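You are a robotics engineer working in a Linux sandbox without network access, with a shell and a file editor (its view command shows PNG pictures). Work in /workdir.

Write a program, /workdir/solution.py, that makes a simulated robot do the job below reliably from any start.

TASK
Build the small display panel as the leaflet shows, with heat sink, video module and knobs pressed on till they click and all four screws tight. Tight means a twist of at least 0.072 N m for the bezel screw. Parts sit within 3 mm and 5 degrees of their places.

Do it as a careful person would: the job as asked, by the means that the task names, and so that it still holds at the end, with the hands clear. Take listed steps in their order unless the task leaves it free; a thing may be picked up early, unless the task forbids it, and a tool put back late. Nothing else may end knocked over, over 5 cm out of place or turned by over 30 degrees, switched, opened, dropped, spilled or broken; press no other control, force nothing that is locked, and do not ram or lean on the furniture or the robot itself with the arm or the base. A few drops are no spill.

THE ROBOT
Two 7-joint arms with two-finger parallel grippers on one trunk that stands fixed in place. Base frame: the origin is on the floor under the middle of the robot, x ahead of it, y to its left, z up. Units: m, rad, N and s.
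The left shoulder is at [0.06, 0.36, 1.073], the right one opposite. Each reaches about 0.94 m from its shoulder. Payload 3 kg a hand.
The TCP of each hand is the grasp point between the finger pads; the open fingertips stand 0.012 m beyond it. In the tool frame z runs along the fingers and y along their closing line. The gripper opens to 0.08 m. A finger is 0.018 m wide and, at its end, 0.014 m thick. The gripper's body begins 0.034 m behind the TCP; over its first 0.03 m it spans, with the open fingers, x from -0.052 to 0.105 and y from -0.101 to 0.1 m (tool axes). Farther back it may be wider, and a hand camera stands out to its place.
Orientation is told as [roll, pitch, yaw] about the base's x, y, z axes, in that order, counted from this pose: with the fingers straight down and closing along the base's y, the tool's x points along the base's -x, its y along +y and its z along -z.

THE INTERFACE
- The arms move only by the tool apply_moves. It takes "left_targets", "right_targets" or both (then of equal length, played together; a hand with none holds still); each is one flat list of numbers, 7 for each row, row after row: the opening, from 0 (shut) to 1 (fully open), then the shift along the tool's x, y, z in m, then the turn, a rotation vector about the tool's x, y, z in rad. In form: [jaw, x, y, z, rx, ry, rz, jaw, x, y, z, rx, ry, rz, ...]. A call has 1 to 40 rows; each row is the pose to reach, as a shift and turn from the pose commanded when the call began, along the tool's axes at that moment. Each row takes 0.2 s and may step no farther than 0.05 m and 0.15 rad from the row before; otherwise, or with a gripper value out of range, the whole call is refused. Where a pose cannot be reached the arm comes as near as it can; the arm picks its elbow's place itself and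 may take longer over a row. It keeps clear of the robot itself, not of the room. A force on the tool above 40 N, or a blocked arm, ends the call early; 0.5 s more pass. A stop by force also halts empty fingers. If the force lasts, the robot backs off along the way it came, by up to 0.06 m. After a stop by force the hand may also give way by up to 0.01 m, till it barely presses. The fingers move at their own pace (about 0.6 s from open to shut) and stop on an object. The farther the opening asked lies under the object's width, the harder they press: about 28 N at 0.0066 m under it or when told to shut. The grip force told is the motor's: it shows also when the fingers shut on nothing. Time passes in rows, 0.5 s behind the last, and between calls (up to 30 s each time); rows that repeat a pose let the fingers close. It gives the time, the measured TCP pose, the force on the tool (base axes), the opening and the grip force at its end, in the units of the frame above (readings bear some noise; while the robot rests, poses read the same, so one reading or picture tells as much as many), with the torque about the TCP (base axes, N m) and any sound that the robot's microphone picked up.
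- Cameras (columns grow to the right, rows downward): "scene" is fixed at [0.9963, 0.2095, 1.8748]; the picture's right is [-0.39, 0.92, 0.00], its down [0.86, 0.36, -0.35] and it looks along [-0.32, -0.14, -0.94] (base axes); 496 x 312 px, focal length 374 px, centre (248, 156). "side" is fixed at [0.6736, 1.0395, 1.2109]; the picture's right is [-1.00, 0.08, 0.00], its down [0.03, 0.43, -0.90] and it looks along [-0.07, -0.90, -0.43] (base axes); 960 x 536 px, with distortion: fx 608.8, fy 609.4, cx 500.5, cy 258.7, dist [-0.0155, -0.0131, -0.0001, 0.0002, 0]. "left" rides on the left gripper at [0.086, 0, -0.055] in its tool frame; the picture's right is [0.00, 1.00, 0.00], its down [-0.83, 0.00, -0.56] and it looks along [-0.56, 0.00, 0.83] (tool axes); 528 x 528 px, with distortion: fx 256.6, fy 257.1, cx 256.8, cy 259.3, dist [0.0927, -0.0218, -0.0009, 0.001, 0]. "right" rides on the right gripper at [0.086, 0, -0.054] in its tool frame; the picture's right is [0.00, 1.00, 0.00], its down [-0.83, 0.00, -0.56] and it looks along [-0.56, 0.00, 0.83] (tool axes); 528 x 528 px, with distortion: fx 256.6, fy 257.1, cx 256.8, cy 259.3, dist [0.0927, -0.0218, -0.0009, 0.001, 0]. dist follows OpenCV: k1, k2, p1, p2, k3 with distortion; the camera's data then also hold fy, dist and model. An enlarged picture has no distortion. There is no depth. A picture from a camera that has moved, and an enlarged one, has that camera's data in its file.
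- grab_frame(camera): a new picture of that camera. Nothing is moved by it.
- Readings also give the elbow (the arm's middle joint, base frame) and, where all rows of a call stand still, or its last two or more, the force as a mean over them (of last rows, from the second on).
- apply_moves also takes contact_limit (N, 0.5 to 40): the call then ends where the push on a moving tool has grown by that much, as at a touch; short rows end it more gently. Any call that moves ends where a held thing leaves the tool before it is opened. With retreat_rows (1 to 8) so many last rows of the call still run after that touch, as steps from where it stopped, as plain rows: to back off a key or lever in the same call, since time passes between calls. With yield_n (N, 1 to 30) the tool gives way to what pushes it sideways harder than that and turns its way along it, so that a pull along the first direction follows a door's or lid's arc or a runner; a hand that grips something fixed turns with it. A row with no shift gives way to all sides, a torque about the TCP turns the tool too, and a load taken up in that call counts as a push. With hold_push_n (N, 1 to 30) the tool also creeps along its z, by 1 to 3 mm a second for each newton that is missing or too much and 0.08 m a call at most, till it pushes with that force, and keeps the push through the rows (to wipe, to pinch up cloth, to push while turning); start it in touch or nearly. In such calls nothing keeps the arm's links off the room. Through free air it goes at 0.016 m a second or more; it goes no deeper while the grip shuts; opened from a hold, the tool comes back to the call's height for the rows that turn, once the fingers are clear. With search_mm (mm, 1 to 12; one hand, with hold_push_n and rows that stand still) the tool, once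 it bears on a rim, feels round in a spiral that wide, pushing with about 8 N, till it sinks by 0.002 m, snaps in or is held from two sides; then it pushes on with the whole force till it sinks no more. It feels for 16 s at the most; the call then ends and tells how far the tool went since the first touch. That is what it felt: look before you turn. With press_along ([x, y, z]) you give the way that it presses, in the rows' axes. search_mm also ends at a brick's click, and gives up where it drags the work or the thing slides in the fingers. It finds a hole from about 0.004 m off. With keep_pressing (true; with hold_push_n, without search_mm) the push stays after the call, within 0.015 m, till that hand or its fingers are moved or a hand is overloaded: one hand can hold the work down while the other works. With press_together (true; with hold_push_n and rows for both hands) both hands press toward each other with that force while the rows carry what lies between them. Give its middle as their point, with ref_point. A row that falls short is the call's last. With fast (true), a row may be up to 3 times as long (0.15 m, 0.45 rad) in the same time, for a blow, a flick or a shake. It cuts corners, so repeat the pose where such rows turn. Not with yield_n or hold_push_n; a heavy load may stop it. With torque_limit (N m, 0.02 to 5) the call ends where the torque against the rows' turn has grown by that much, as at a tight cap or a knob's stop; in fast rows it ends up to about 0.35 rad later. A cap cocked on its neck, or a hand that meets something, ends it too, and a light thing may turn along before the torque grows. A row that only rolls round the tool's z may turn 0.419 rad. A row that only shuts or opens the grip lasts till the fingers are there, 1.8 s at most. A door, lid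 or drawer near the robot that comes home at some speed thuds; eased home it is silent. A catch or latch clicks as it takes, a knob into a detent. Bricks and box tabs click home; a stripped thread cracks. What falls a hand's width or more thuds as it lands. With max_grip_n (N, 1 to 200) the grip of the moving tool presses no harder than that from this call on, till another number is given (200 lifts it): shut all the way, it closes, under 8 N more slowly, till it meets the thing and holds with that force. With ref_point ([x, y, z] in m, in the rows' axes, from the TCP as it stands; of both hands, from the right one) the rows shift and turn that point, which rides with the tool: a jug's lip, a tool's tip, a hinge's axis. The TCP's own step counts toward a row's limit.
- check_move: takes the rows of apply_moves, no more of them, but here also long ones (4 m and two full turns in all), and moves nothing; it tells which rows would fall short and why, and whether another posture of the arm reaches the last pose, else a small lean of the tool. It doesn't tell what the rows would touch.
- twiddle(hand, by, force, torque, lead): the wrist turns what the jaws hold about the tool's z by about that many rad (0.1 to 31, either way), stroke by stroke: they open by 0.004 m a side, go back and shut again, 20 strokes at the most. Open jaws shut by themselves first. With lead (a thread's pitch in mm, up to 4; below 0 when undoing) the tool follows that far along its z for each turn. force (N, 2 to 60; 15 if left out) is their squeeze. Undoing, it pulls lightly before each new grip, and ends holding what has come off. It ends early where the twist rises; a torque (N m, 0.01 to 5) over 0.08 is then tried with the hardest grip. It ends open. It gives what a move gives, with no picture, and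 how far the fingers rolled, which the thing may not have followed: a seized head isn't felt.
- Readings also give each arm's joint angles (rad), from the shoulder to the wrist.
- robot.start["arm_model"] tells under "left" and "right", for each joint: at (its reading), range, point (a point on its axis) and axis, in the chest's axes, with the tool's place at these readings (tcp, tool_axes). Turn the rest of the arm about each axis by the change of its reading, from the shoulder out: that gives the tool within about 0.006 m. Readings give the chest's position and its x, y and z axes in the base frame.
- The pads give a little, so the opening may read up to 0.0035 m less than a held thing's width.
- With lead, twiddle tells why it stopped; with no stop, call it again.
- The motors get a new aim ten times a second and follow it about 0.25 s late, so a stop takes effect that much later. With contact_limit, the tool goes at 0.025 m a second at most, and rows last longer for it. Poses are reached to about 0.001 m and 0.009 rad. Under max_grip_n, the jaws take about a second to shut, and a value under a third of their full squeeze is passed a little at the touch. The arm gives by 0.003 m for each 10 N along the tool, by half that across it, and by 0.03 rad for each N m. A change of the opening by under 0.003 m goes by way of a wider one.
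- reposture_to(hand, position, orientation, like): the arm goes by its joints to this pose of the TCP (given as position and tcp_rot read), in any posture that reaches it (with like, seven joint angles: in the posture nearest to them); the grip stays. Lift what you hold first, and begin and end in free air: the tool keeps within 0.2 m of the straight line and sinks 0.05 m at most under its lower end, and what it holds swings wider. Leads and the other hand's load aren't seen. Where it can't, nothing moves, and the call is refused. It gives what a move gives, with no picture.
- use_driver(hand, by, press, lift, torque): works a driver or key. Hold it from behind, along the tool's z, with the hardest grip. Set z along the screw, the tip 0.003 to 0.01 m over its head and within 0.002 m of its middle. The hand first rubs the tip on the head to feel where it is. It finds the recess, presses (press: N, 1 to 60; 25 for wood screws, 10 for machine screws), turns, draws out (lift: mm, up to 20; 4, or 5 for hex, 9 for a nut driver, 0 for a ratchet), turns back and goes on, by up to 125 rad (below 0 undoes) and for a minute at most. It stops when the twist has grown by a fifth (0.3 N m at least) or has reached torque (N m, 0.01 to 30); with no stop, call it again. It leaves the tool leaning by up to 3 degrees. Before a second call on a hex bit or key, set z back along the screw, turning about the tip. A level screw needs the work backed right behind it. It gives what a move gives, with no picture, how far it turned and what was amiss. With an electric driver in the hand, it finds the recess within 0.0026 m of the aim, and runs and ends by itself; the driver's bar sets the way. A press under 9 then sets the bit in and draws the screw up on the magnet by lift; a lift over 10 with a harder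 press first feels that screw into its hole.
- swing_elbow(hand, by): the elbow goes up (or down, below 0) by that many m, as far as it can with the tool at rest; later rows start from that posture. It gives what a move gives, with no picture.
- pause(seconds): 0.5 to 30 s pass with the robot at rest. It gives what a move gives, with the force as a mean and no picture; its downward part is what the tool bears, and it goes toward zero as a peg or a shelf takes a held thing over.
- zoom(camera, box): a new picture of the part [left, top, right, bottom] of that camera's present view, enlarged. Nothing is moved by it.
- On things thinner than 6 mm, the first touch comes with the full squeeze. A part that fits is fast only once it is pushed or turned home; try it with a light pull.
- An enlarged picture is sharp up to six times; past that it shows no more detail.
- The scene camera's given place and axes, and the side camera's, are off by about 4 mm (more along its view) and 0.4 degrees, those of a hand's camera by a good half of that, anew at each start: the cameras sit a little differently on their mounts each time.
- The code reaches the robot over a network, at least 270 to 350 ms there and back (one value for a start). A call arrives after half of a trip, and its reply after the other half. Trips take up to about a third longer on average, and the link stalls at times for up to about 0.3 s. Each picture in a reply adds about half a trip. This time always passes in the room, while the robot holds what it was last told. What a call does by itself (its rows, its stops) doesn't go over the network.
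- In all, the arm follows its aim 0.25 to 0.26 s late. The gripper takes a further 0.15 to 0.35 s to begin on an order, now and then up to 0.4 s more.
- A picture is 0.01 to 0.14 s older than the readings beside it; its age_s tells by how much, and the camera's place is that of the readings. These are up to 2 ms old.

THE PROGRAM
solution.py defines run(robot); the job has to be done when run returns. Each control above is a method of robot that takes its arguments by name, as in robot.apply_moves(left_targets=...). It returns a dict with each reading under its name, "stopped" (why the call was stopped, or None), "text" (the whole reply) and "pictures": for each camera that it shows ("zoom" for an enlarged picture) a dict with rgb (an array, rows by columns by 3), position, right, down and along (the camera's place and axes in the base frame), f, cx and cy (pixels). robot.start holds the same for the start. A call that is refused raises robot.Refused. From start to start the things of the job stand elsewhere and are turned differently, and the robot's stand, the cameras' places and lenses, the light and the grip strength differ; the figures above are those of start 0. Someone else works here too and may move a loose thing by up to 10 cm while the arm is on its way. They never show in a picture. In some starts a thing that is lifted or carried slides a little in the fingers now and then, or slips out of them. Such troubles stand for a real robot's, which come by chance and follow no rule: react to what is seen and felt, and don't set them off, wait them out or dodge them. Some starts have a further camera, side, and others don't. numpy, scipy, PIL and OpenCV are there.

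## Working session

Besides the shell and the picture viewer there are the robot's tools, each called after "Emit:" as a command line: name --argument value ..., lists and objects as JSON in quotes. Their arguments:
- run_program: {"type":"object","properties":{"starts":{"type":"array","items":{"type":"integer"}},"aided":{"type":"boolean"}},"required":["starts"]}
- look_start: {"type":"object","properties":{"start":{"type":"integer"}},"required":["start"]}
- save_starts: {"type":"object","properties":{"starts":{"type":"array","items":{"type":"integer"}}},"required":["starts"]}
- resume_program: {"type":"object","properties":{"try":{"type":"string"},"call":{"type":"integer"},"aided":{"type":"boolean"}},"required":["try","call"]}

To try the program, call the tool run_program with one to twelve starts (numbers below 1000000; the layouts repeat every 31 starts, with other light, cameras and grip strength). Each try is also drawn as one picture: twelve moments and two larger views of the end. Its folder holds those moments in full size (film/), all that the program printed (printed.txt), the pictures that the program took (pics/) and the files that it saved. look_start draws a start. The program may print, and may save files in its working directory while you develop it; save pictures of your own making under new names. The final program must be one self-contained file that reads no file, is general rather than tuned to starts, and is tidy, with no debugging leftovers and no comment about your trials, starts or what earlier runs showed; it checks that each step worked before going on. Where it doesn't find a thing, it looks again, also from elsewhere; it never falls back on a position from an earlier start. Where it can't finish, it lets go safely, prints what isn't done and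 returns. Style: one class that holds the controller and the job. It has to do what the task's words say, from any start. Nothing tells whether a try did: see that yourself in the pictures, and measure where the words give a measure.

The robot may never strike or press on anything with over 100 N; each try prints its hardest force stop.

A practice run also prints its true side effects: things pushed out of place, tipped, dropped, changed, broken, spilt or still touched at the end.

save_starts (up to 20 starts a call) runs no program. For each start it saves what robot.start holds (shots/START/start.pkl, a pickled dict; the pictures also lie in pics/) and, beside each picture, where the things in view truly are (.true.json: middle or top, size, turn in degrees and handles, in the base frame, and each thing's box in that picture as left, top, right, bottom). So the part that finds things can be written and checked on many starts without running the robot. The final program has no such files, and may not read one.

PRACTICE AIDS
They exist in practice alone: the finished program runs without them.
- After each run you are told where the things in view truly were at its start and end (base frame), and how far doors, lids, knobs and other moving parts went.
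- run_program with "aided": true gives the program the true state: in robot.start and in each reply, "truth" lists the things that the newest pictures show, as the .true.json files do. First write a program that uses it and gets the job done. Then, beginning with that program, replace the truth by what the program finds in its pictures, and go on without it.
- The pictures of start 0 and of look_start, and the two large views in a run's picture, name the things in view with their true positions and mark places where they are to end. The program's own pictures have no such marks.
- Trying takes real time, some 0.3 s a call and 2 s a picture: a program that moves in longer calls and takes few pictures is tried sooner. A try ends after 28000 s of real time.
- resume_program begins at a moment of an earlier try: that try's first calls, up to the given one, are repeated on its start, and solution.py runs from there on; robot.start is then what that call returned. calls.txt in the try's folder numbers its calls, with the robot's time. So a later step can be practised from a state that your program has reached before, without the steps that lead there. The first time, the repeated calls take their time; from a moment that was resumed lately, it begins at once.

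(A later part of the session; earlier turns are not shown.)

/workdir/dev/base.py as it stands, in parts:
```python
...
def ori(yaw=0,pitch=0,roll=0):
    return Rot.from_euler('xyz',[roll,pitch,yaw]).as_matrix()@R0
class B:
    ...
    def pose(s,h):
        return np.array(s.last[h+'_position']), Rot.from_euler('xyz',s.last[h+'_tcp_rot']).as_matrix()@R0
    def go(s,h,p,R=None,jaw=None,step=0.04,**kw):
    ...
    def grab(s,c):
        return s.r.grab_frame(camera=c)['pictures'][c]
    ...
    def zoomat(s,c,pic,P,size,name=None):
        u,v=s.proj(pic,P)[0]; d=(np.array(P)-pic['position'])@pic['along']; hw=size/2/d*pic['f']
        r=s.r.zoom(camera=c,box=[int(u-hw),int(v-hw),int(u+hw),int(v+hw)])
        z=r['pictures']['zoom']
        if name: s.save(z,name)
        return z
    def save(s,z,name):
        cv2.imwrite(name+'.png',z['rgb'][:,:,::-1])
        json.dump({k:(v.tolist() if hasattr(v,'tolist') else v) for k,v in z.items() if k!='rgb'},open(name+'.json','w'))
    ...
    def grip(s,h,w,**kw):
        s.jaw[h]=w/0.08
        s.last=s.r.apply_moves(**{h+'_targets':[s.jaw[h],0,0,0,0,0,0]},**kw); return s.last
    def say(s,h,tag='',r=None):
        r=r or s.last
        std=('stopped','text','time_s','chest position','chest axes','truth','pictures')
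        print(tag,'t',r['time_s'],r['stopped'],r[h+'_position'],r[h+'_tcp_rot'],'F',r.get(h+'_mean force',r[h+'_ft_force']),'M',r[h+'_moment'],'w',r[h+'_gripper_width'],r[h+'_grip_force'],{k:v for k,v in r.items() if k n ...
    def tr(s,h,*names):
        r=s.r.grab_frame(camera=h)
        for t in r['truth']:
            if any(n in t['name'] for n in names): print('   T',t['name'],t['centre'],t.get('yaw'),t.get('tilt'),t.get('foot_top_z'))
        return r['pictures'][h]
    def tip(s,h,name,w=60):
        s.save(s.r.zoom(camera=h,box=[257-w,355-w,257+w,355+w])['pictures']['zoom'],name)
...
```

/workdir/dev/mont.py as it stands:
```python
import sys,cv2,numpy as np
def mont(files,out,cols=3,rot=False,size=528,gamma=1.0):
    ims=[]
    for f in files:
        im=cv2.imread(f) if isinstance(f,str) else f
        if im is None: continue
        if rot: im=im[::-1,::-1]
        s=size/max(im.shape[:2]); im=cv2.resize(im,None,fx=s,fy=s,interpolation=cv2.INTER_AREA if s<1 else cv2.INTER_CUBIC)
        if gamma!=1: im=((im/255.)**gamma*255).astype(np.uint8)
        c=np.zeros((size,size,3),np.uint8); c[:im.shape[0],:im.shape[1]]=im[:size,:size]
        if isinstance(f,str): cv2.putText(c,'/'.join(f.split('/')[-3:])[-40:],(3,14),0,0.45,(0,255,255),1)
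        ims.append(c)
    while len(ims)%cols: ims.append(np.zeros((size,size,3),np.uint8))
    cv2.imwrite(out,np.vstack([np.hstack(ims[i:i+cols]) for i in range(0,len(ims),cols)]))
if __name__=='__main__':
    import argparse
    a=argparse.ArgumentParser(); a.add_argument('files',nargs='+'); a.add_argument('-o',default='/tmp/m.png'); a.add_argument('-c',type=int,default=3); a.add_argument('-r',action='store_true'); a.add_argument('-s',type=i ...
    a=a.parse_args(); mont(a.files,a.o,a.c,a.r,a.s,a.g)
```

Emit:
resume_program --try "010_start0" --call 115 --aided true

```text
start 0: the program ran to its end; ended at 206 s after 21 calls; force stops 0; side effects: dp drivers power is still touched; picture: runs/011_start0/film.png
truly, at the start (base frame, m): main board middle [0.611, 0.381, 0.758], turned -98.0 degrees; round speaker middle [0.551, -0.069, 0.747], turned -165.0 degrees; display module middle [0.69, 0.371, 0.758], turned -98.0 degrees; panel bezel middle [0.83, 0.459, 0.762], turned -84.0 degrees; heat sink middle [0.561, -0.269, 0.752], turned -49.0 degrees; video module middle [0.631, -0.03, 0.747], turned -123.0 degrees; bezel screw middle [0.701, -0.425, 0.748], turned -65.0 degrees; bezel screw middle [0.557, 0.061, 0.748], turned 27.0 degrees; bezel screw middle [0.73, -0.394, 0.748], turned -153.0 degrees; bezel screw middle [0.554, -0.379, 0.748], turned 143.0 degrees; control knob middle [0.693, -0.285, 0.76], turned 97.0 degrees; control knob middle [0.628, -0.463, 0.749], turned -59.0 degrees; display rest middle [0.65, 0.376, 0.746], turned -98.0 degrees; small parts board middle [0.657, -0.224, 0.745], turned -83.0 degrees; panel housing middle [0.745, 0.09, 0.784], turned -90.0 degrees; electric cross screwdriver middle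 [0.864, -0.252, 0.899], turned -71.0 degrees
truly, at the end (base frame, m): main board middle [0.611, 0.381, 0.758], turned -98.0 degrees; round speaker middle [0.551, -0.069, 0.747], turned -165.0 degrees; display module middle [0.69, 0.371, 0.758], turned -98.0 degrees; panel bezel middle [0.744, 0.09, 0.797], turned -90.0 degrees; heat sink middle [0.561, -0.269, 0.752], turned -49.0 degrees; video module middle [0.631, -0.03, 0.747], turned -123.0 degrees; bezel screw middle [0.702, 0.199, 0.797], turned -72.0 degrees; control knob middle [0.693, -0.285, 0.76], turned 97.0 degrees; control knob middle [0.628, -0.463, 0.749], turned -59.0 degrees; electric cross screwdriver middle [0.702, 0.198, 0.971], turned -50.0 degrees; way bar (green end pushed in: it drives in; red: o middle [0.699, 0.195, 0.92], slid to 0.005 (shut -0.005, open 0.005); electric cross screwdriver shaft middle [0.703, 0.198, 0.867], turned to -3311.0 degrees (shut 0.0, open 360.0); display rest middle [0.65, 0.376, 0.746], turned -98.0 degrees; bezel rest middle [0.83, 0.459, 0.749], turned -84.0 degrees; panel housing middle [0.744, 0.09, 0.784], turned -90.0 degrees; leaflet middle [0.995, 0.086, 0.873], turned -104.0 degrees
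truly, parts that move: way bar (green end pushed in: it drives in; red: o slides from -5 (shut) to 5 (open) mm: 5 at the start, 5 to 5 on the way, 5 at the end; electric cross screwdriver shaft turns from 0 (shut) to 360 (open) degrees: 0 at the start, -3311 to 0 on the way, -3311 at the end
e: [0.05, 0.03, 0.13]
left_moment: [-0.03, 0.02, 0.01]
left_gripper_width: 0.0156
left_grip_force: 0.1
left_joint angles: [-0.511, 0.417, 0.298, 1.972, 0.623, 0.911, -2.059]
left_elbow: [0.2431, 0.4368, 1.3289]
right_position: [0.7031, 0.1997, 1.0008]
right_tcp_rot: [-0.002, -0.428, 0.705]
right_ft_force: [0.8, 0.1, 8.7]
right_mean force: [-0.02, -0.45, 8.06]
right_moment: [-0.04, -0.08, 0.3]
right_gripper_width: 0.0417
right_grip_force: 28.3
right_joint angles: [0.642, 0.897, 0.126, 1.026, -0.136, 0.796, 0.07]
right_elbow: [0.2896, -0.1761, 1.2079]
right joints allow a turn about the tool's z of: [2.269, -4.014]
chest position: [-0.0001, -0.0, 1.0732]
chest axes: [[1.0, 0.0, 0.0002], [0.0, 1.0, 0.0001], [-0.0002, -0.0001, 1.0]]
   T bezel screw [0.703, 0.199, 0.797] -58.0 0 [0.789, 0.805]
   T electric cross screwdriver [0.702, 0.198, 0.956] -49.0 0 [0.889, 1.023]
   T electric cross screwdriver shaft [0.702, 0.199, 0.852] None None None
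push t 201.5 None [0.7039, 0.1992, 0.9989] [0.003, -0.428, 0.698] F [0.31, 0.43, 8.83] M [-0.37, 0.18, 0.0] w 0.0419 28.3 {}
time_s: 201.5
left_position: [0.6604, 0.4199, 0.9187]
left_tcp_rot: [0.002, -0.6, -1.4]
left_ft_force: [0.1, 0.4, 0.1]
left_mean force: [0.06, 0.05, 0.12]
left_moment: [-0.03, 0.0, -0.02]
left_gripper_width: 0.0156
left_grip_force: 0.0
left_joint angles: [-0.511, 0.417, 0.298, 1.972, 0.623, 0.911, -2.059]
left_elbow: [0.2431, 0.4368, 1.3289]
right_position: [0.7039, 0.1992, 0.9989]
right_tcp_rot: [0.003, -0.428, 0.698]
right_ft_force: [-0.9, -1.1, 8.6]
right_mean force: [0.31, 0.43, 8.83]
right_moment: [-0.37, 0.18, 0.0]
right_gripper_width: 0.0419
right_grip_force: 28.3
right_joint angles: [0.641, 0.899, 0.127, 1.026, -0.134, 0.794, 0.072]
right_elbow: [0.2922, -0.1748, 1.2042]
right joints allow a turn about the tool's z of: [2.269, -4.014]
chest position: [-0.0001, -0.0, 1.0732]
chest axes: [[1.0, 0.0, 0.0002], [0.0, 1.0, 0.0001], [-0.0002, -0.0001, 1.0]]
   T bezel screw [0.702, 0.199, 0.797] -68.0 0 [0.789, 0.805]
   T electric cross screwdriver [0.702, 0.198, 0.955] -50.0 0 [0.888, 1.022]
   T electric cross screwdriver shaft [0.702, 0.198, 0.851] None None None
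up t 204.4 None [0.7036, 0.1997, 1.0122] [0.002, -0.419, 0.698] F [0.1, -0.5, -3.0] M [0.06, 0.01, -0.01] w 0.0416 27.8 {}
   T bezel screw [0.702, 0.199, 0.797] -72.0 0 [0.789, 0.805]
   T electric cross screwdriver [0.702, 0.198, 0.971] -50.0 0 [0.903, 1.038]
   T electric cross screwdriver shaft [0.703, 0.198, 0.867] None None None
```

```bash
cd /workdir && grep -v '^left_\|^chest\|^right_\|^right j\|^time' runs/011_start0/printed.txt; cd runs/011_start0; python ../../dev/mont.py e0.png e1.png e2.png e3.png e4.png e5.png -o /workdir/pics/m.png -c 3 -s 440 -r
```

```text
start t 182.2 None [0.7042, 0.2007, 1.0196] [0.002, -0.419, 0.698] F [0.0, -0.18, -3.54] M [-0.01, -0.03, 0.0] w 0.0417 27.9 {}
   T bezel screw [0.703, 0.199, 0.801] 26.0 0 [0.793, 0.809]
   T electric cross screwdriver [0.702, 0.2, 0.974] -50.0 0 [0.907, 1.041]
   T electric cross screwdriver shaft [0.703, 0.201, 0.87] None None None
shift t 185.1 None [0.7031, 0.1992, 1.0202] [0.002, -0.419, 0.698] F [0.1, -0.3, -3.0] M [0.0, -0.03, -0.01] w 0.0417 28.5 {}
stopped stopped in row 11 (right hand): the force on the tool changed by as much as was asked; the commanded pose now lies on the row's line, as far along as the tool got
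touch t 189.4 stopped in row 11 (right hand): the force on the tool changed by as much as was asked; the commanded pose now lies on the row's line, as far along as the tool got [0.704, 0.1986, 1.0062] [0.002, -0.421, 0.698] F [0.3, -0.4, -2.4] M [0.05, -0.04, 0.01] w 0.0417 27.9 {'stopped in row 11 (right hand)': "the force on the tool changed by as much as was asked; the commanded pose now lies on the row's line, as far along as the tool got"}
stopped in row 11 (right hand): the force on the tool changed by as much as was asked; the commanded pose now lies on the row's line, as far along as the tool got
   T bezel screw [0.703, 0.199, 0.801] 26.0 0 [0.793, 0.809]
   T electric cross screwdriver [0.703, 0.198, 0.96] -50.0 0 [0.893, 1.027]
   T electric cross screwdriver shaft [0.703, 0.198, 0.856] None None None
push t 193.4 None [0.7036, 0.1994, 1.0038] [-0.002, -0.426, 0.7] F [0.04, -0.93, 6.97] M [-0.09, -0.02, -0.03] w 0.0417 27.5 {}
   T bezel screw [0.703, 0.199, 0.799] -146.0 0 [0.791, 0.807]
   T electric cross screwdriver [0.702, 0.198, 0.957] -50.0 0 [0.89, 1.024]
   T electric cross screwdriver shaft [0.703, 0.199, 0.853] None None None
push t 197.4 None [0.7031, 0.1997, 1.0008] [-0.002, -0.428, 0.705] F [-0.02, -0.45, 8.06] M [-0.04, -0.08, 0.3] w 0.0417 28.3 {}
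   T bezel screw [0.703, 0.199, 0.797] -58.0 0 [0.789, 0.805]
   T electric cross screwdriver [0.702, 0.198, 0.956] -49.0 0 [0.889, 1.023]
   T electric cross screwdriver shaft [0.702, 0.199, 0.852] None None None
push t 201.5 None [0.7039, 0.1992, 0.9989] [0.003, -0.428, 0.698] F [0.31, 0.43, 8.83] M [-0.37, 0.18, 0.0] w 0.0419 28.3 {}
   T bezel screw [0.702, 0.199, 0.797] -68.0 0 [0.789, 0.805]
   T electric cross screwdriver [0.702, 0.198, 0.955] -50.0 0 [0.888, 1.022]
   T electric cross screwdriver shaft [0.702, 0.198, 0.851] None None None
up t 204.4 None [0.7036, 0.1997, 1.0122] [0.002, -0.419, 0.698] F [0.1, -0.5, -3.0] M [0.06, 0.01, -0.01] w 0.0416 27.8 {}
   T bezel screw [0.702, 0.199, 0.797] -72.0 0 [0.789, 0.805]
   T electric cross screwdriver [0.702, 0.198, 0.971] -50.0 0 [0.903, 1.038]
   T electric cross screwdriver shaft [0.703, 0.198, 0.867] None None None
```

View /workdir/pics/m.png

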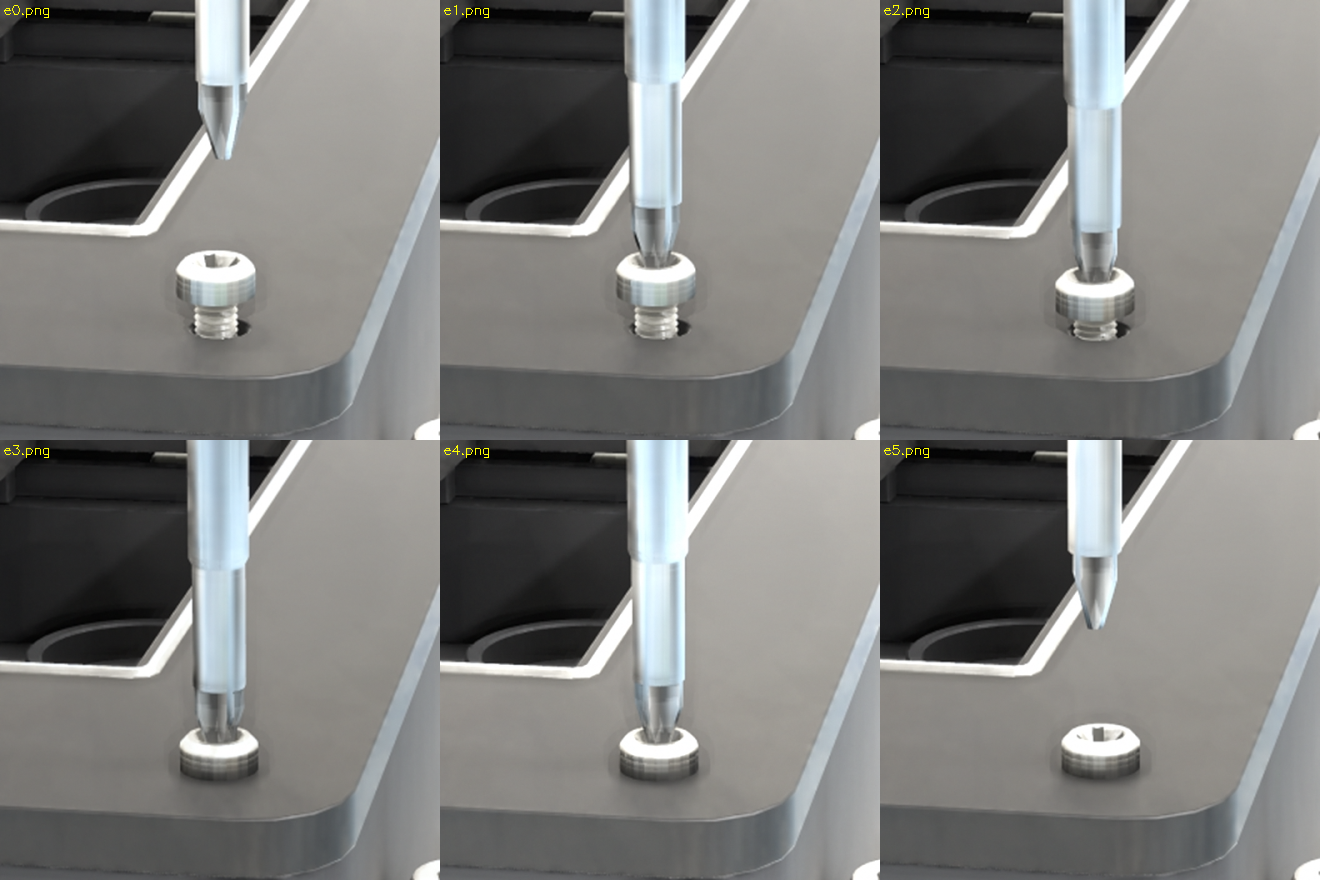

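```bash
cd /workdir && cat dev/base.py > solution.py && cat >> solution.py <<'EOF'
def run(robot):
    b=B(robot); h='right'; b.jaw['right']=0; b.say(h,'start')
    p,R=b.pose(h)
    b.go(h,p+[0,-0.0015,0.003],R); b.go(h,p+[0,-0.0015,-0.004],R);  b.say(h,'shift')
    pl=b.grab('left'); b.zoomat('left',pl,[0.7022,0.199,0.815],0.05,'e0')
    try:
        b.last=robot.use_driver(hand=h,by=60,press=12,lift=4,torque=0.12); b.say(h,'drv'); print(b.last['text'][:600])
    except robot.Refused as e: print('REF',e)
    b.zoomat('left',pl,[0.7022,0.199,0.815],0.05,'e1')
    b.tr(h,'electric','bezel screw')
EOF
```

```text
(no output)
```

Emit:
resume_program --try "010_start0" --call 115 --aided true

```text
start 0: the program ran to its end; ended at 207 s after 7 calls; force stops 0; side effects: dp drivers power is still touched; picture: runs/012_start0/film.png
truly, at the start (base frame, m): main board middle [0.611, 0.381, 0.758], turned -98.0 degrees; round speaker middle [0.551, -0.069, 0.747], turned -165.0 degrees; display module middle [0.69, 0.371, 0.758], turned -98.0 degrees; panel bezel middle [0.83, 0.459, 0.762], turned -84.0 degrees; heat sink middle [0.561, -0.269, 0.752], turned -49.0 degrees; video module middle [0.631, -0.03, 0.747], turned -123.0 degrees; bezel screw middle [0.701, -0.425, 0.748], turned -65.0 degrees; bezel screw middle [0.557, 0.061, 0.748], turned 27.0 degrees; bezel screw middle [0.73, -0.394, 0.748], turned -153.0 degrees; bezel screw middle [0.554, -0.379, 0.748], turned 143.0 degrees; control knob middle [0.693, -0.285, 0.76], turned 97.0 degrees; control knob middle [0.628, -0.463, 0.749], turned -59.0 degrees; display rest middle [0.65, 0.376, 0.746], turned -98.0 degrees; small parts board middle [0.657, -0.224, 0.745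], turned -83.0 degrees; panel housing middle [0.745, 0.09, 0.784], turned -90.0 degrees; electric cross screwdriver middle [0.864, -0.252, 0.899], turned -71.0 degrees
truly, at the end (base frame, m): main board middle [0.611, 0.381, 0.758], turned -98.0 degrees; round speaker middle [0.551, -0.069, 0.747], turned -165.0 degrees; display module middle [0.69, 0.371, 0.758], turned -98.0 degrees; panel bezel middle [0.744, 0.09, 0.797], turned -90.0 degrees; heat sink middle [0.561, -0.269, 0.752], turned -49.0 degrees; video module middle [0.631, -0.03, 0.747], turned -123.0 degrees; bezel screw middle [0.702, 0.199, 0.801], turned 24.0 degrees; control knob middle [0.693, -0.285, 0.76], turned 97.0 degrees; control knob middle [0.628, -0.463, 0.749], turned -59.0 degrees; electric cross screwdriver middle [0.694, 0.188, 0.952], turned -50.0 degrees; way bar (green end pushed in: it drives in; red: o middle [0.698, 0.19, 0.902], slid to 0.005 (shut -0.005, open 0.005); electric cross screwdriver shaft middle [0.71, 0.198, 0.85], turned to -641.2 degrees (shut 0.0, open 360.0); display rest middle [0.65, 0.376, 0.746], turned -98.0 degrees; bezel rest middle [0.83, 0.459, 0.749], turned -84.0 degrees; panel housing middle [0.745, 0.09, 0.784], turned -90.0 degrees; leaflet middle [0.995, 0.086, 0.873], turned -104.0 degrees
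truly, parts that move: way bar (green end pushed in: it drives in; red: o slides from -5 (shut) to 5 (open) mm: 5 at the start, 5 to 5 on the way, 5 at the end; electric cross screwdriver shaft turns from 0 (shut) to 360 (open) degrees: 0 at the start, -641.2 to 0 on the way, -641.2 at the end
 [-2.86234, 2.86234], [0.10472, 3.03687], [-2.86234, 2.86234], [-0.57596, 3.12414], [-3.64774, 2.07694]], 'point': [[0.06, 0.36, 0.0], [0.06, 0.36, 0.0], [0.0428, 0.3616, 0.3155], [0.1243, 0.35, 0.32], [0.4958, 0.2973, 0.2039], [0.4958, 0.2973, 0.2039], [0.5829, 0.285, 0.0969]], 'axis': [[0.0, 0.0, -1.0], [0.0937, 0.9956, 0.0], [0.0545, -0.0051, -0.9985], [0.1412, 0.99, 0.0026], [-0.8633, 0.1218, 0.4898], [0.1398, 0.9902, 0.0], [0.0, 0.0, 1.0]], 'slides': [False, False, False, False, False, False, False], 'tcp': [0.5829, 0.285, -0.0031], 'tool_axes': [[-1.0, -0.0004, 0.0], [-0.0004, 1.0, 0.0], [0.0, 0.0, -1.0]]}, 'right': {'at': [0.30037, -0.20926, 0.11467, 2.24729, 0.0267, 1.10235, 0.40003], 'range': [[-2.86234, 2.86234], [-1.72788, 1.72788], [-2.86234, 2.86234], [0.10472, 3.03687], [-2.86234, 2.86234], [-0.57596, 3.12414], [-3.64774, 2.07694]], 'point': [[0.06, -0.36, 0.0], [0.06, -0.36, 0.0], [-0.0027, -0.3794, 0.3091], [0.0711, -0.3467, 0.3261], [0.42, -0.1966, 0.2264], [0.42, -0.1966, 0.2264], [0.5011, -0.1622, 0.1194]], 'axis': [[0.0, 0.0, 1.0], [-0.2959, 0.9552, 0.0], [-0.1984, -0.0615, 0.9782], [-0.4008, 0.9159, -0.0238], [0.8217, 0.3479, -0.4515], [-0.3898, 0.9209, 0.0001], [0.0, 0.0001, -1.0]], 'slides': [False, False, False, False, False, False, False], 'tcp': [0.5011, -0.1622, 0.0194], 'tool_axes': [[-1.0, -0.0004, 0.0], [-0.0004, 1.0, 0.0001], [0.0, 0.0001, -1.0]]}}}
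shift t 183.1 None [0.7039, 0.1983, 1.0171] [0.001, -0.419, 0.698] F [-0.2, -0.1, -2.8] M [0.01, 0.02, 0.02] w 0.042 28.4 {}
drv t 205.5 the bit has left its recess [0.6871, 0.1849, 0.9982] [-0.033, -0.592, 0.712] F [-0.6, 0.3, -3.5] M [-0.04, 0.0, 0.02] w 0.042 28.1 {'turned': 0.0}
time_s: 205.5
left_position: [0.661, 0.4201, 0.9187]
left_tcp_rot: [0.002, -0.6, -1.4]
left_ft_force: [0.2, -0.1, 0.0]
left_moment: [0.02, -0.01, 0.05]
left_gripper_width: 0.0156
left_grip_force: 0.0
left_joint angles: [-0.511, 0.417, 0.298, 1.97, 0.623, 0.911, -2.058]
left_elbow: [0.2486, 0.4374, 1.3309]
right_position: [0.6871, 0.1849, 0.9982]
right_tcp_rot: [-0.033, -0.592, 0.712]
right_ft_force: [-0.6, 0.3, -3.5]
right_moment: [-0.04, 0.0, 0.02]
right_gripper_width: 0.042
right_grip_force: 28.1
right_joint angles: [0.653, 0.735, 0.08, 1.389, -0.188, 0.433, 0.141]
right_elbow: [0.2725, -0.1
   T bezel screw [0.702, 0.199, 0.801] 24.0 0 [0.793, 0.809]
   T electric cross screwdriver [0.694, 0.188, 0.952] -50.0 11 [0.882, 1.023]
   T electric cross screwdriver shaft [0.71, 0.198, 0.85] None None None
```

```bash
cd /workdir && sed -i "s/'truth','pictures')/'truth','pictures','arm_model')/" dev/base.py && cat dev/base.py > solution.py && cat >> solution.py <<'EOF'
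def run(robot):
    b=B(robot); h='right'; b.jaw['right']=0
    p,R=b.pose(h)
    b.go(h,p+[0,-0.0015,0.003],R); b.go(h,p+[0,-0.0015,-0.004],R);  b.say(h,'shift')
    p,R=b.pose(h)
    b.go(h,p+[0,0,-0.02],R,step=0.002,contact_limit=3); b.say(h,'touch')
    b.tr(h,'shaft','bezel screw')
    down=(R.T@[0,0,-1])
    rows=[]
    for i in range(38): rows+=[0,0,0,0,*(down*0.001*(i+1))]
    for i in range(2): rows+=[0,*(-down*0.005*(i+1)),*(down*0.038)]
    for k in range(2):
      try:
        b.last=robot.apply_moves(right_targets=[float(x) for x in rows],hold_push_n=12,press_along=down.tolist(),torque_limit=0.15,retreat_rows=2); b.say(h,'push'); print(b.last['text'][:300])
      except robot.Refused as e:
        print('REF',e)
        b.last=robot.apply_moves(right_targets=[float(x) for x in rows[:38*7]],hold_push_n=12,press_along=down.tolist(),torque_limit=0.15); b.say(h,'push'); print(b.last['text'][:300])
      st=b.last['stopped']
      b.last=robot.pause(seconds=0.5); b.say(h,'after')
      b.tr(h,'shaft','bezel screw')
      if st: break
    print(robot.grab_frame(camera=h)['truth'])
EOF
```

```text
(no output)
```

Emit:
resume_program --try "010_start0" --call 115 --aided true

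```text
start 0: the program ran to its end; ended at 196 s after 9 calls; force stops 0; side effects: dp drivers power is still touched; picture: runs/013_start0/film.png
truly, at the start (base frame, m): main board middle [0.611, 0.381, 0.758], turned -98.0 degrees; round speaker middle [0.551, -0.069, 0.747], turned -165.0 degrees; display module middle [0.69, 0.371, 0.758], turned -98.0 degrees; panel bezel middle [0.83, 0.459, 0.762], turned -84.0 degrees; heat sink middle [0.561, -0.269, 0.752], turned -49.0 degrees; video module middle [0.631, -0.03, 0.747], turned -123.0 degrees; bezel screw middle [0.701, -0.425, 0.748], turned -65.0 degrees; bezel screw middle [0.557, 0.061, 0.748], turned 27.0 degrees; bezel screw middle [0.73, -0.394, 0.748], turned -153.0 degrees; bezel screw middle [0.554, -0.379, 0.748], turned 143.0 degrees; control knob middle [0.693, -0.285, 0.76], turned 97.0 degrees; control knob middle [0.628, -0.463, 0.749], turned -59.0 degrees; display rest middle [0.65, 0.376, 0.746], turned -98.0 degrees; small parts board middle [0.657, -0.224, 0.745], turned -83.0 degrees; panel housing middle [0.745, 0.09, 0.784], turned -90.0 degrees; electric cross screwdriver middle [0.864, -0.252, 0.899], turned -71.0 degrees
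truly, at the end (base frame, m): main board middle [0.611, 0.381, 0.758], turned -98.0 degrees; round speaker middle [0.551, -0.069, 0.747], turned -165.0 degrees; display module middle [0.69, 0.371, 0.758], turned -98.0 degrees; panel bezel middle [0.744, 0.09, 0.797], turned -90.0 degrees; heat sink middle [0.561, -0.269, 0.752], turned -49.0 degrees; video module middle [0.631, -0.03, 0.747], turned -123.0 degrees; bezel screw middle [0.702, 0.199, 0.797], turned -45.0 degrees; control knob middle [0.693, -0.285, 0.76], turned 97.0 degrees; control knob middle [0.628, -0.463, 0.749], turned -59.0 degrees; electric cross screwdriver middle [0.703, 0.198, 0.956], turned -51.0 degrees; way bar (green end pushed in: it drives in; red: o middle [0.699, 0.195, 0.905], slid to 0.005 (shut -0.005, open 0.005); electric cross screwdriver shaft middle [0.702, 0.199, 0.852], turned to -1945.2 degrees (shut 0.0, open 360.0); display rest middle [0.65, 0.376, 0.746], turned -98.0 degrees; bezel rest middle [0.83, 0.459, 0.749], turned -84.0 degrees; panel housing middle [0.744, 0.09, 0.784], turned -90.0 degrees; leaflet middle [0.995, 0.086, 0.873], turned -104.0 degrees
truly, parts that move: way bar (green end pushed in: it drives in; red: o slides from -5 (shut) to 5 (open) mm: 5 at the start, 5 to 5 on the way, 5 at the end; electric cross screwdriver shaft turns from 0 (shut) to 360 (open) degrees: 0 at the start, -1945.2 to 0 on the way, -1945.2 at the end
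7] -45.0 0 [0.789, 0.805]
   T electric cross screwdriver shaft [0.702, 0.199, 0.852] None None None
[{'name': 'main board', 'centre': [0.611, 0.381, 0.758], 'size': [0.096, 0.054, 0.011], 'yaw': -98.0, 'tilt': 0, 'foot_top_z': [0.753, 0.764]}, {'name': 'round speaker', 'centre': [0.551, -0.069, 0.747], 'size': [0.034, 0.034, 0.015], 'yaw': -165.0, 'tilt': 0, 'foot_top_z': [0.74, 0.755]}, {'name': 'display module', 'centre': [0.69, 0.371, 0.758], 'size': [0.156, 0.056, 0.01], 'yaw': -98.0, 'tilt': 0, 'foot_top_z': [0.753, 0.763]}, {'name': 'panel bezel', 'centre': [0.744, 0.09, 0.797], 'size': [0.25, 0.116, 0.007], 'yaw': -90.0, 'tilt': 0, 'foot_top_z': [0.794, 0.801]}, {'name': 'heat sink', 'centre': [0.561, -0.269, 0.752], 'size': [0.03, 0.03, 0.013], 'yaw': -49.0, 'tilt': 24, 'foot_top_z': [0.74, 0.764]}, {'name': 'video module', 'centre': [0.631, -0.03, 0.747], 'size': [0.026, 0.04, 0.014], 'yaw': -123.0, 'tilt': 0, 'foot_top_z': [0.74, 0.754]}, {'name': 'bezel screw', 'centre': [0.702, 0.199, 0.797], 'size': [0.009, 0.009, 0.016], 'yaw': -45.0, 'tilt': 0, 'foot_top_z': [0.789, 0.805]}, {'name': 'control knob', 'centre': [0.693, -0.285, 0.76], 'size': [0.03, 0.03, 0.018], 'yaw': 97.0, 'tilt': 0, 'foot_top_z': [0.751, 0.769]}, {'name': 'control knob', 'centre': [0.628, -0.463, 0.749], 'size': [0.03, 0.03, 0.018], 'yaw': -59.0, 'tilt': 0, 'foot_top_z': [0.74, 0.758]}, {'name': 'electric cross screwdriver', 'centre': [0.703, 0.198, 0.956], 'size': [0.042, 0.042, 0.134], 'yaw': -51.0, 'tilt': 0, 'foot_top_z': [0.889, 1.023]}, {'name': 'way bar (green end pushed in: it drives in; red: o', 'centre': [0.699, 0.195, 0.905], 'moves': 'slides', 'axis': [-0.78, -0.63, 0.0], 'now': 0.005, 'shut_open': [-0.005, 0.005]}, {'name': 'electric cross screwdriver shaft', 'centre': [0.702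, 0.199, 0.852], 'moves': 'turns', 'axis': [0.0, -0.01, 1.0], 'pivot': [0.702, 0.199, 0.803], 'now': -1945.2, 'shut_open': [0.0, 360.0]}, {'name': 'display rest', 'centre': [0.65, 0.376, 0.746], 'size': [0.2, 0.16, 0.013], 'yaw': -98.0, 'tilt': 0, 'foot_top_z': [0.74, 0.753]}, {'name': 'bezel rest', 'centre': [0.83, 0.459, 0.749], 'size': [0.2, 0.11, 0.019], 'yaw': -84.0, 'tilt': 0, 'foot_top_z': [0.74, 0.759]}, {'name': 'panel housing', 'centre': [0.744, 0.09, 0.784], 'size': [0.25, 0.116, 0.06], 'yaw': -90.0, 'tilt': 0, 'foot_top_z': [0.754, 0.814]}, {'name': 'leaflet', 'centre': [0.995, 0.086, 0.873], 'size': [0.42, 0.193, 0.265], 'yaw': -104.0, 'tilt': 0, 'foot_top_z': [0.74, 1.005]}]
```

```bash
cd /workdir && grep -v '^left_\|^chest\|^right_\|^right j\|^time\|^\[' runs/013_start0/printed.txt | cut -c1-900
```

```text
shift t 183.1 None [0.7039, 0.1983, 1.0171] [0.001, -0.419, 0.698] F [-0.2, -0.1, -2.8] M [0.01, 0.02, 0.02] w 0.042 28.4 {}
stopped stopped in row 9 (right hand): the force on the tool changed by as much as was asked; the commanded pose now lies on the row's line, as far along as the tool got
touch t 185.8 stopped in row 9 (right hand): the force on the tool changed by as much as was asked; the commanded pose now lies on the row's line, as far along as the tool got [0.704, 0.1985, 1.0063] [0.001, -0.423, 0.699] F [0.4, 0.1, -2.3] M [0.05, -0.04, -0.01] w 0.042 27.5 {'stopped in row 9 (right hand)': "the force on the tool changed by as much as was asked; the commanded pose now lies on the row's line, as far along as the tool got"}
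   T bezel screw [0.703, 0.199, 0.801] 26.0 0 [0.793, 0.809]
   T electric cross screwdriver shaft [0.703, 0.198, 0.856] None None None
REF retreat_rows goes with contact_limit, without assist, and is less than the rows
push t 193.0 stopped in row 27 (right hand): the torque grew by the amount asked; the commanded pose is now the measured one [0.7043, 0.1991, 1.0021] [0.002, -0.424, 0.679] F [0.7, 0.4, -0.4] M [0.17, -0.17, 0.01] w 0.042 28.1 {'stopped in row 27 (right hand)': 'the torque grew by the amount asked; the commanded pose is now the measured one'}
after t 194.3 None [0.7043, 0.1991, 1.0021] [0.002, -0.424, 0.679] F [0.14, 0.35, -0.44] M [0.09, -0.06, -0.03] w 0.042 28.2 {}
   T bezel screw [0.702, 0.199, 0.797] -45.0 0 [0.789, 0.805]
   T electric cross screwdriver shaft [0.702, 0.199, 0.852] None None None
```

```bash
cd /workdir
ls runs/002_start0 runs/003_start0 runs/004_start0 pics | head -120
```

```text
pics:
m.png

runs/002_start0:
calls.txt
film
film.png
pics
printed.txt
solution.py

runs/003_start0:
bezel.json
bezel.png
bezel_s.json
bezel_s.png
board.json
board.png
board_s.json
board_s.png
calls.txt
disp.json
disp.png
drv_s.json
drv_s.png
film
film.png
hous.json
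hous.png
hous_s.json
hous_s.png
hous_z.json
hous_z.png
hous_z1.json
hous_z1.png
hous_z2.json
hous_z2.png
knob.json
knob.png
leaf.json
leaf.png
pics
printed.txt
rest.json
rest.png
screw.json
screw.png
sink.json
sink.png
small.json
small.png
small2.json
small2.png
solution.py
spb.json
spb.png
speaker.json
speaker.png
step0.json
step0.png
step1.json
step1.png
step2.json
step2.png
step3.json
step3.png
step4.json
step4.png
step5.json
step5.png
step6.json
step6.png
step7.json
step7.png
step8.json
step8.png
step9.json
step9.png
video.json
video.png

runs/004_start0:
c_left0.json
c_left0.png
c_left1.json
c_left1.png
c_left2.json
c_left2.png
c_left3.json
c_left3.png
c_left4.json
c_left4.png
c_left5.json
c_left5.png
c_right0.json
c_right0.png
c_right1.json
c_right1.png
c_right2.json
c_right2.png
c_right3.json
c_right3.png
calls.txt
cz_left0.json
cz_left0.png
cz_left1.json
cz_left1.png
cz_left2.json
cz_left2.png
cz_left3.json
cz_left3.png
cz_left4.json
cz_left4.png
cz_left5.json
cz_left5.png
cz_right0.json
cz_right0.png
cz_right1.json
cz_right1.png
cz_right2.json
```

```bash
cd /workdir/runs/003_start0 && python ../../dev/mont.py hous_z.png hous_z1.png hous_z2.png hous_s.png board.png board_s.png -o /workdir/pics/m.png -c 3 -s 528 -r -g 0.7
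```

```text
(no output)
```

View /workdir/pics/m.png

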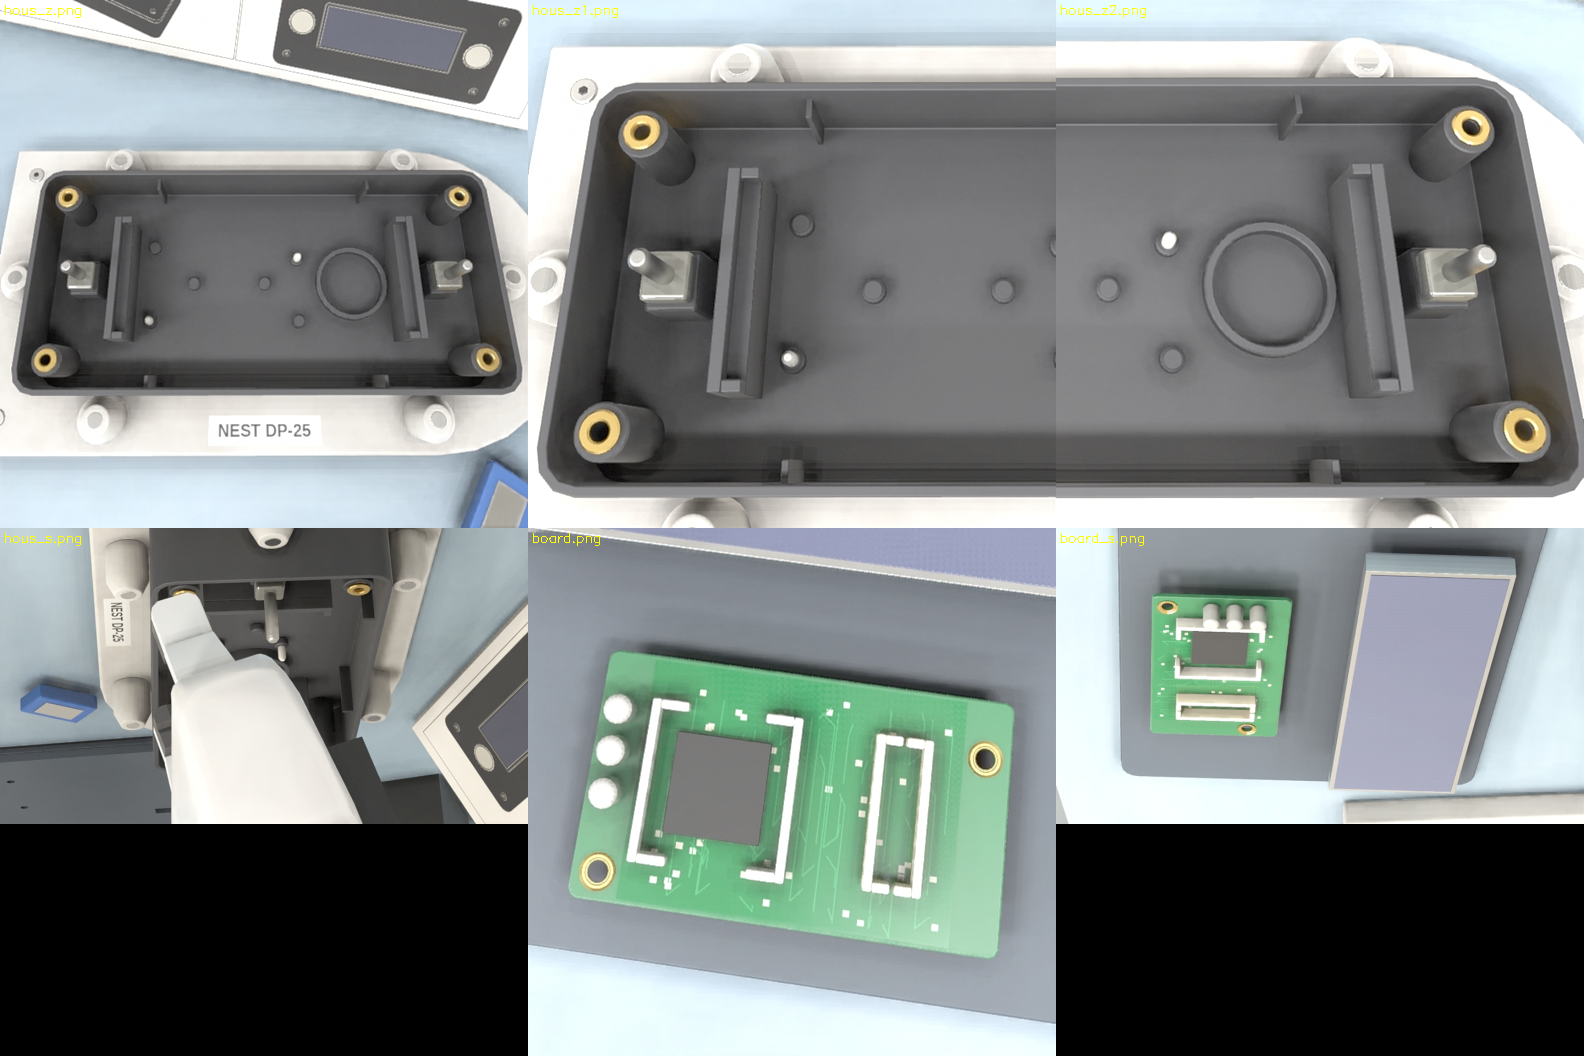

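```bash
cd /workdir && cat > dev/base2.py <<'EOF'
class D(B):
    """dead-reckoned"""
    def __init__(s,robot):
        B.__init__(s,robot); s.cmd={h:s.pose(h) for h in('left','right')}
    def rows(s,h,poses,**kw):
        p0,Ra=s.cmd[h]; rows=[]
        for p,R in poses: rows+=[s.jaw[h],*(Ra.T@(np.array(p)-p0)),*Rot.from_matrix(Ra.T@R).as_rotvec()]
        s.last=s.r.apply_moves(**{h+'_targets':[float(x) for x in rows]},**kw)
        s.cmd[h]=s.pose(h) if s.last['stopped'] or 'hold_push_n' in kw or 'yield_n' in kw else (np.array(poses[-1][0],float),poses[-1][1])
        return s.last
    def go(s,h,p,R=None,jaw=None,step=0.04,still=2,**kw):
        p0,Ra=s.cmd[h]; p=np.array(p,float)
        if R is None:R=Ra
        if jaw is not None:s.jaw[h]=jaw/0.08
        w=Rot.from_matrix(Ra.T@R).as_rotvec()
        n=int(max(1,np.ceil(np.linalg.norm(p-p0)/step),np.ceil(np.linalg.norm(w)/0.13)))
        return s.rows(h,[(p0+(p-p0)*i/n,Ra@Rot.from_rotvec(w*i/n).as_matrix()) for i in range(1,n+1)]+[(p,R)]*still,**kw)
    def by(s,h,d,**kw): return s.go(h,s.cmd[h][0]+d,**kw)
    def push(s,h,f,n=5,**kw):
        return s.rows(h,[s.cmd[h]]*n,hold_push_n=f,press_along=(s.cmd[h][1].T@[0,0,-1]).tolist(),**kw)
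    def say(s,h,tag='',r=None):
        r=r or s.last
        extra=[l for l in r['text'].split('\n') if not l.startswith(('left_','right_','time_s','chest','truth')) and 'joints allow' not in l]
        print(tag,'t',r['time_s'],r[h+'_position'],r[h+'_tcp_rot'],'F',r.get(h+'_mean force',r[h+'_ft_force']),'w',r[h+'_gripper_width'],r[h+'_grip_force'],' | '.join(e[:250] for e in extra))
HC=np.array([0.74466,0.09006]); HY=np.radians(-89.82)
def H(x,y,z): return np.array([HC[0]+(x*np.cos(HY)-y*np.sin(HY))/1e3,HC[1]+(x*np.sin(HY)+y*np.cos(HY))/1e3,z/1e3])
UP=np.array([0,0,1.])
EOF
cat dev/base.py dev/base2.py > solution.py && cat >> solution.py <<'EOF'
def run(robot):
    b=D(robot); h='left'
    R=ori(np.radians(-98)); P=np.array([0.611,0.381,0.775])
    b.go(h,P+0.06*UP,R,jaw=0.064); b.go(h,P,R,step=0.02); b.say(h,'above')
    b.by(h,-0.015*UP,step=0.002,contact_limit=3); b.say(h,'touch')
    b.grip(h,0.04); b.say(h,'grip'); b.tr(h,'main board')
    b.by(h,0.08*UP,step=0.02); b.say(h,'up'); b.save(b.tr(h,'main board'),'b0')
    R=ori(HY); b.go(h,H(-22,0,850),R); b.go(h,H(-22,0,787),R,step=0.02); b.say(h,'over'); b.save(b.tr(h,'main board'),'b1'); b.tip(h,'b2',120)
    b.by(h,-0.02*UP,step=0.002,contact_limit=4); b.say(h,'down'); b.tr(h,'main board'); b.tip(h,'b3',120)
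    b.grip(h,0.060); b.say(h,'open'); b.tr(h,'main board')
    b.by(h,0.1*UP,step=0.02); b.save(b.tr(h,'main board','housing'),'b4')
    b.go(h,[0.55,0.35,1.0],ori(-1))
    h='right'
    R=ori(np.radians(-123+180)); P=np.array([0.631,-0.030,0.760])
    b.go(h,P+0.08*UP,R,jaw=0.052); b.go(h,P,R,step=0.01); b.say(h,'at')
    b.grip(h,0); b.say(h,'grip'); b.tr(h,'video')
    b.by(h,0.1*UP,step=0.02); b.say(h,'up'); b.tr(h,'video'); b.tip(h,'v0',70)
    R=ori(HY+np.pi); b.go(h,H(1,0,860),R); b.go(h,H(1,0,793),R,step=0.02); b.say(h,'over'); b.tr(h,'video'); b.tip(h,'v1',70)
    b.by(h,-0.02*UP,step=0.002,contact_limit=3); b.say(h,'down'); b.tr(h,'video'); b.tip(h,'v2',70)
    b.push(h,20,search_mm=3); b.say(h,'search'); b.tr(h,'video','main board'); b.tip(h,'v3',70)
    print({k:v for k,v in b.last.items() if k!='text'})
EOF
```

```text
(no output)
```

Emit:
run_program --starts '[0]' --aided true

```text
start 0: the program ran to its end; ended at 68 s after 36 calls; force stops 0; side effects: dp video is still touched; picture: runs/014_start0/film.png
truly, at the start (base frame, m): main board middle [0.611, 0.381, 0.758], turned -98.0 degrees; round speaker middle [0.551, -0.069, 0.747], turned -165.0 degrees; display module middle [0.69, 0.371, 0.758], turned -98.0 degrees; panel bezel middle [0.83, 0.459, 0.762], turned -84.0 degrees; heat sink middle [0.561, -0.269, 0.752], turned -49.0 degrees; video module middle [0.631, -0.03, 0.747], turned -123.0 degrees; bezel screw middle [0.701, -0.425, 0.748], turned -65.0 degrees; bezel screw middle [0.557, 0.061, 0.748], turned 27.0 degrees; bezel screw middle [0.73, -0.394, 0.748], turned -153.0 degrees; bezel screw middle [0.554, -0.379, 0.748], turned 143.0 degrees; control knob middle [0.693, -0.285, 0.76],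 turned 97.0 degrees; control knob middle [0.628, -0.463, 0.749], turned -59.0 degrees; display rest middle [0.65, 0.376, 0.746], turned -98.0 degrees; small parts board middle [0.657, -0.224, 0.745], turned -83.0 degrees; panel housing middle [0.745, 0.09, 0.784], turned -90.0 degrees; electric cross screwdriver middle [0.864, -0.252, 0.899], turned -71.0 degrees
truly, at the end (base frame, m): main board middle [0.745, 0.113, 0.768], turned -90.0 degrees; round speaker middle [0.551, -0.069, 0.747], turned -165.0 degrees; display module middle [0.69, 0.371, 0.758], turned -98.0 degrees; panel bezel middle [0.83, 0.459, 0.762], turned -84.0 degrees; heat sink middle [0.561, -0.269, 0.752], turned -49.0 degrees; video module middle [0.743, 0.075, 0.772], turned -95.0 degrees; bezel screw middle [0.701, -0.425, 0.748], turned -65.0 degrees; bezel screw middle [0.557, 0.061, 0.748], turned 27.0 degrees; bezel screw middle [0.73, -0.394, 0.748], turned -153.0 degrees; bezel screw middle [0.554, -0.379, 0.748], turned 143.0 degrees; control knob middle [0.693, -0.285, 0.76], turned 97.0 degrees; control knob middle [0.628, -0.463, 0.749], turned -59.0 degrees; panel housing middle [0.745, 0.09, 0.784], turned -90.0 degrees; leaflet middle [0.995, 0.086, 0.873], turned -104.0 degrees; display rest middle [0.65, 0.376, 0.746], turned -98.0 degrees; cross screwdriver middle [0.782, -0.24, 0.755], turned -90.0 degrees
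e tool's z of": [0.175, 0.0], 'chest position': [0.0, 0.0001, 1.0732], 'chest axes': [[1.0, 0.0, 0.0001], [0.0, 1.0, 0.0], [-0.0001, 0.0, 1.0]], 'truth': [{'name': 'main board', 'centre': [0.745, 0.113, 0.768], 'size': [0.096, 0.054, 0.011], 'yaw': -90.0, 'tilt': 0, 'foot_top_z': [0.763, 0.774]}, {'name': 'round speaker', 'centre': [0.551, -0.069, 0.747], 'size': [0.034, 0.034, 0.015], 'yaw': -165.0, 'tilt': 0, 'foot_top_z': [0.74, 0.755]}, {'name': 'display module', 'centre': [0.69, 0.371, 0.758], 'size': [0.156, 0.056, 0.01], 'yaw': -98.0, 'tilt': 0, 'foot_top_z': [0.753, 0.763]}, {'name': 'panel bezel', 'centre': [0.83, 0.459, 0.762], 'size': [0.25, 0.116, 0.007], 'yaw': -84.0, 'tilt': 0, 'foot_top_z': [0.759, 0.766]}, {'name': 'heat sink', 'centre': [0.561, -0.269, 0.752], 'size': [0.03, 0.03, 0.013], 'yaw': -49.0, 'tilt': 24, 'foot_top_z': [0.74, 0.764]}, {'name': 'video module', 'centre': [0.743, 0.075, 0.772], 'size': [0.026, 0.04, 0.014], 'yaw': -95.0, 'tilt': 2, 'foot_top_z': [0.765, 0.78]}, {'name': 'bezel screw', 'centre': [0.701, -0.425, 0.748], 'size': [0.009, 0.009, 0.016], 'yaw': -65.0, 'tilt': 0, 'foot_top_z': [0.74, 0.756]}, {'name': 'bezel screw', 'centre': [0.557, 0.061, 0.748], 'size': [0.009, 0.009, 0.016], 'yaw': 27.0, 'tilt': 0, 'foot_top_z': [0.74, 0.756]}, {'name': 'bezel screw', 'centre': [0.73, -0.394, 0.748], 'size': [0.009, 0.009, 0.016], 'yaw': -153.0, 'tilt': 0, 'foot_top_z': [0.74, 0.756]}, {'name': 'bezel screw', 'centre': [0.554, -0.379, 0.748], 'size': [0.009, 0.009, 0.016], 'yaw': 143.0, 'tilt': 0, 'foot_top_z': [0.74, 0.756]}, {'name': 'control knob', 'centre': [0.693, -0.285, 0.76], 'size': [0.03, 0.03, 0.018], 'yaw': 97.0, 'tilt': 0, 'foot_top_z': [0.751, 0.769]}, {'name': 'control knob', 'centre': [0.628, -0.463, 0.749], 'size': [0.03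, 0.03, 0.018], 'yaw': -59.0, 'tilt': 0, 'foot_top_z': [0.74, 0.758]}, {'name': 'panel housing', 'centre': [0.745, 0.09, 0.784], 'size': [0.25, 0.116, 0.06], 'yaw': -90.0, 'tilt': 0, 'foot_top_z': [0.754, 0.814]}, {'name': 'leaflet', 'centre': [0.995, 0.086, 0.873], 'size': [0.42, 0.193, 0.265], 'yaw': -104.0, 'tilt': 0, 'foot_top_z': [0.74, 1.005]}, {'name': 'display rest', 'centre': [0.65, 0.376, 0.746], 'size': [0.2, 0.16, 0.013], 'yaw': -98.0, 'tilt': 0, 'foot_top_z': [0.74, 0.753]}, {'name': 'cross screwdriver', 'centre': [0.782, -0.24, 0.755], 'size': [0.204, 0.034, 0.031], 'yaw': -90.0, 'tilt': 0, 'foot_top_z': [0.74, 0.771], 'handles': [[0.782, -0.183, 0.755]]}], 'pictures': {}}
```

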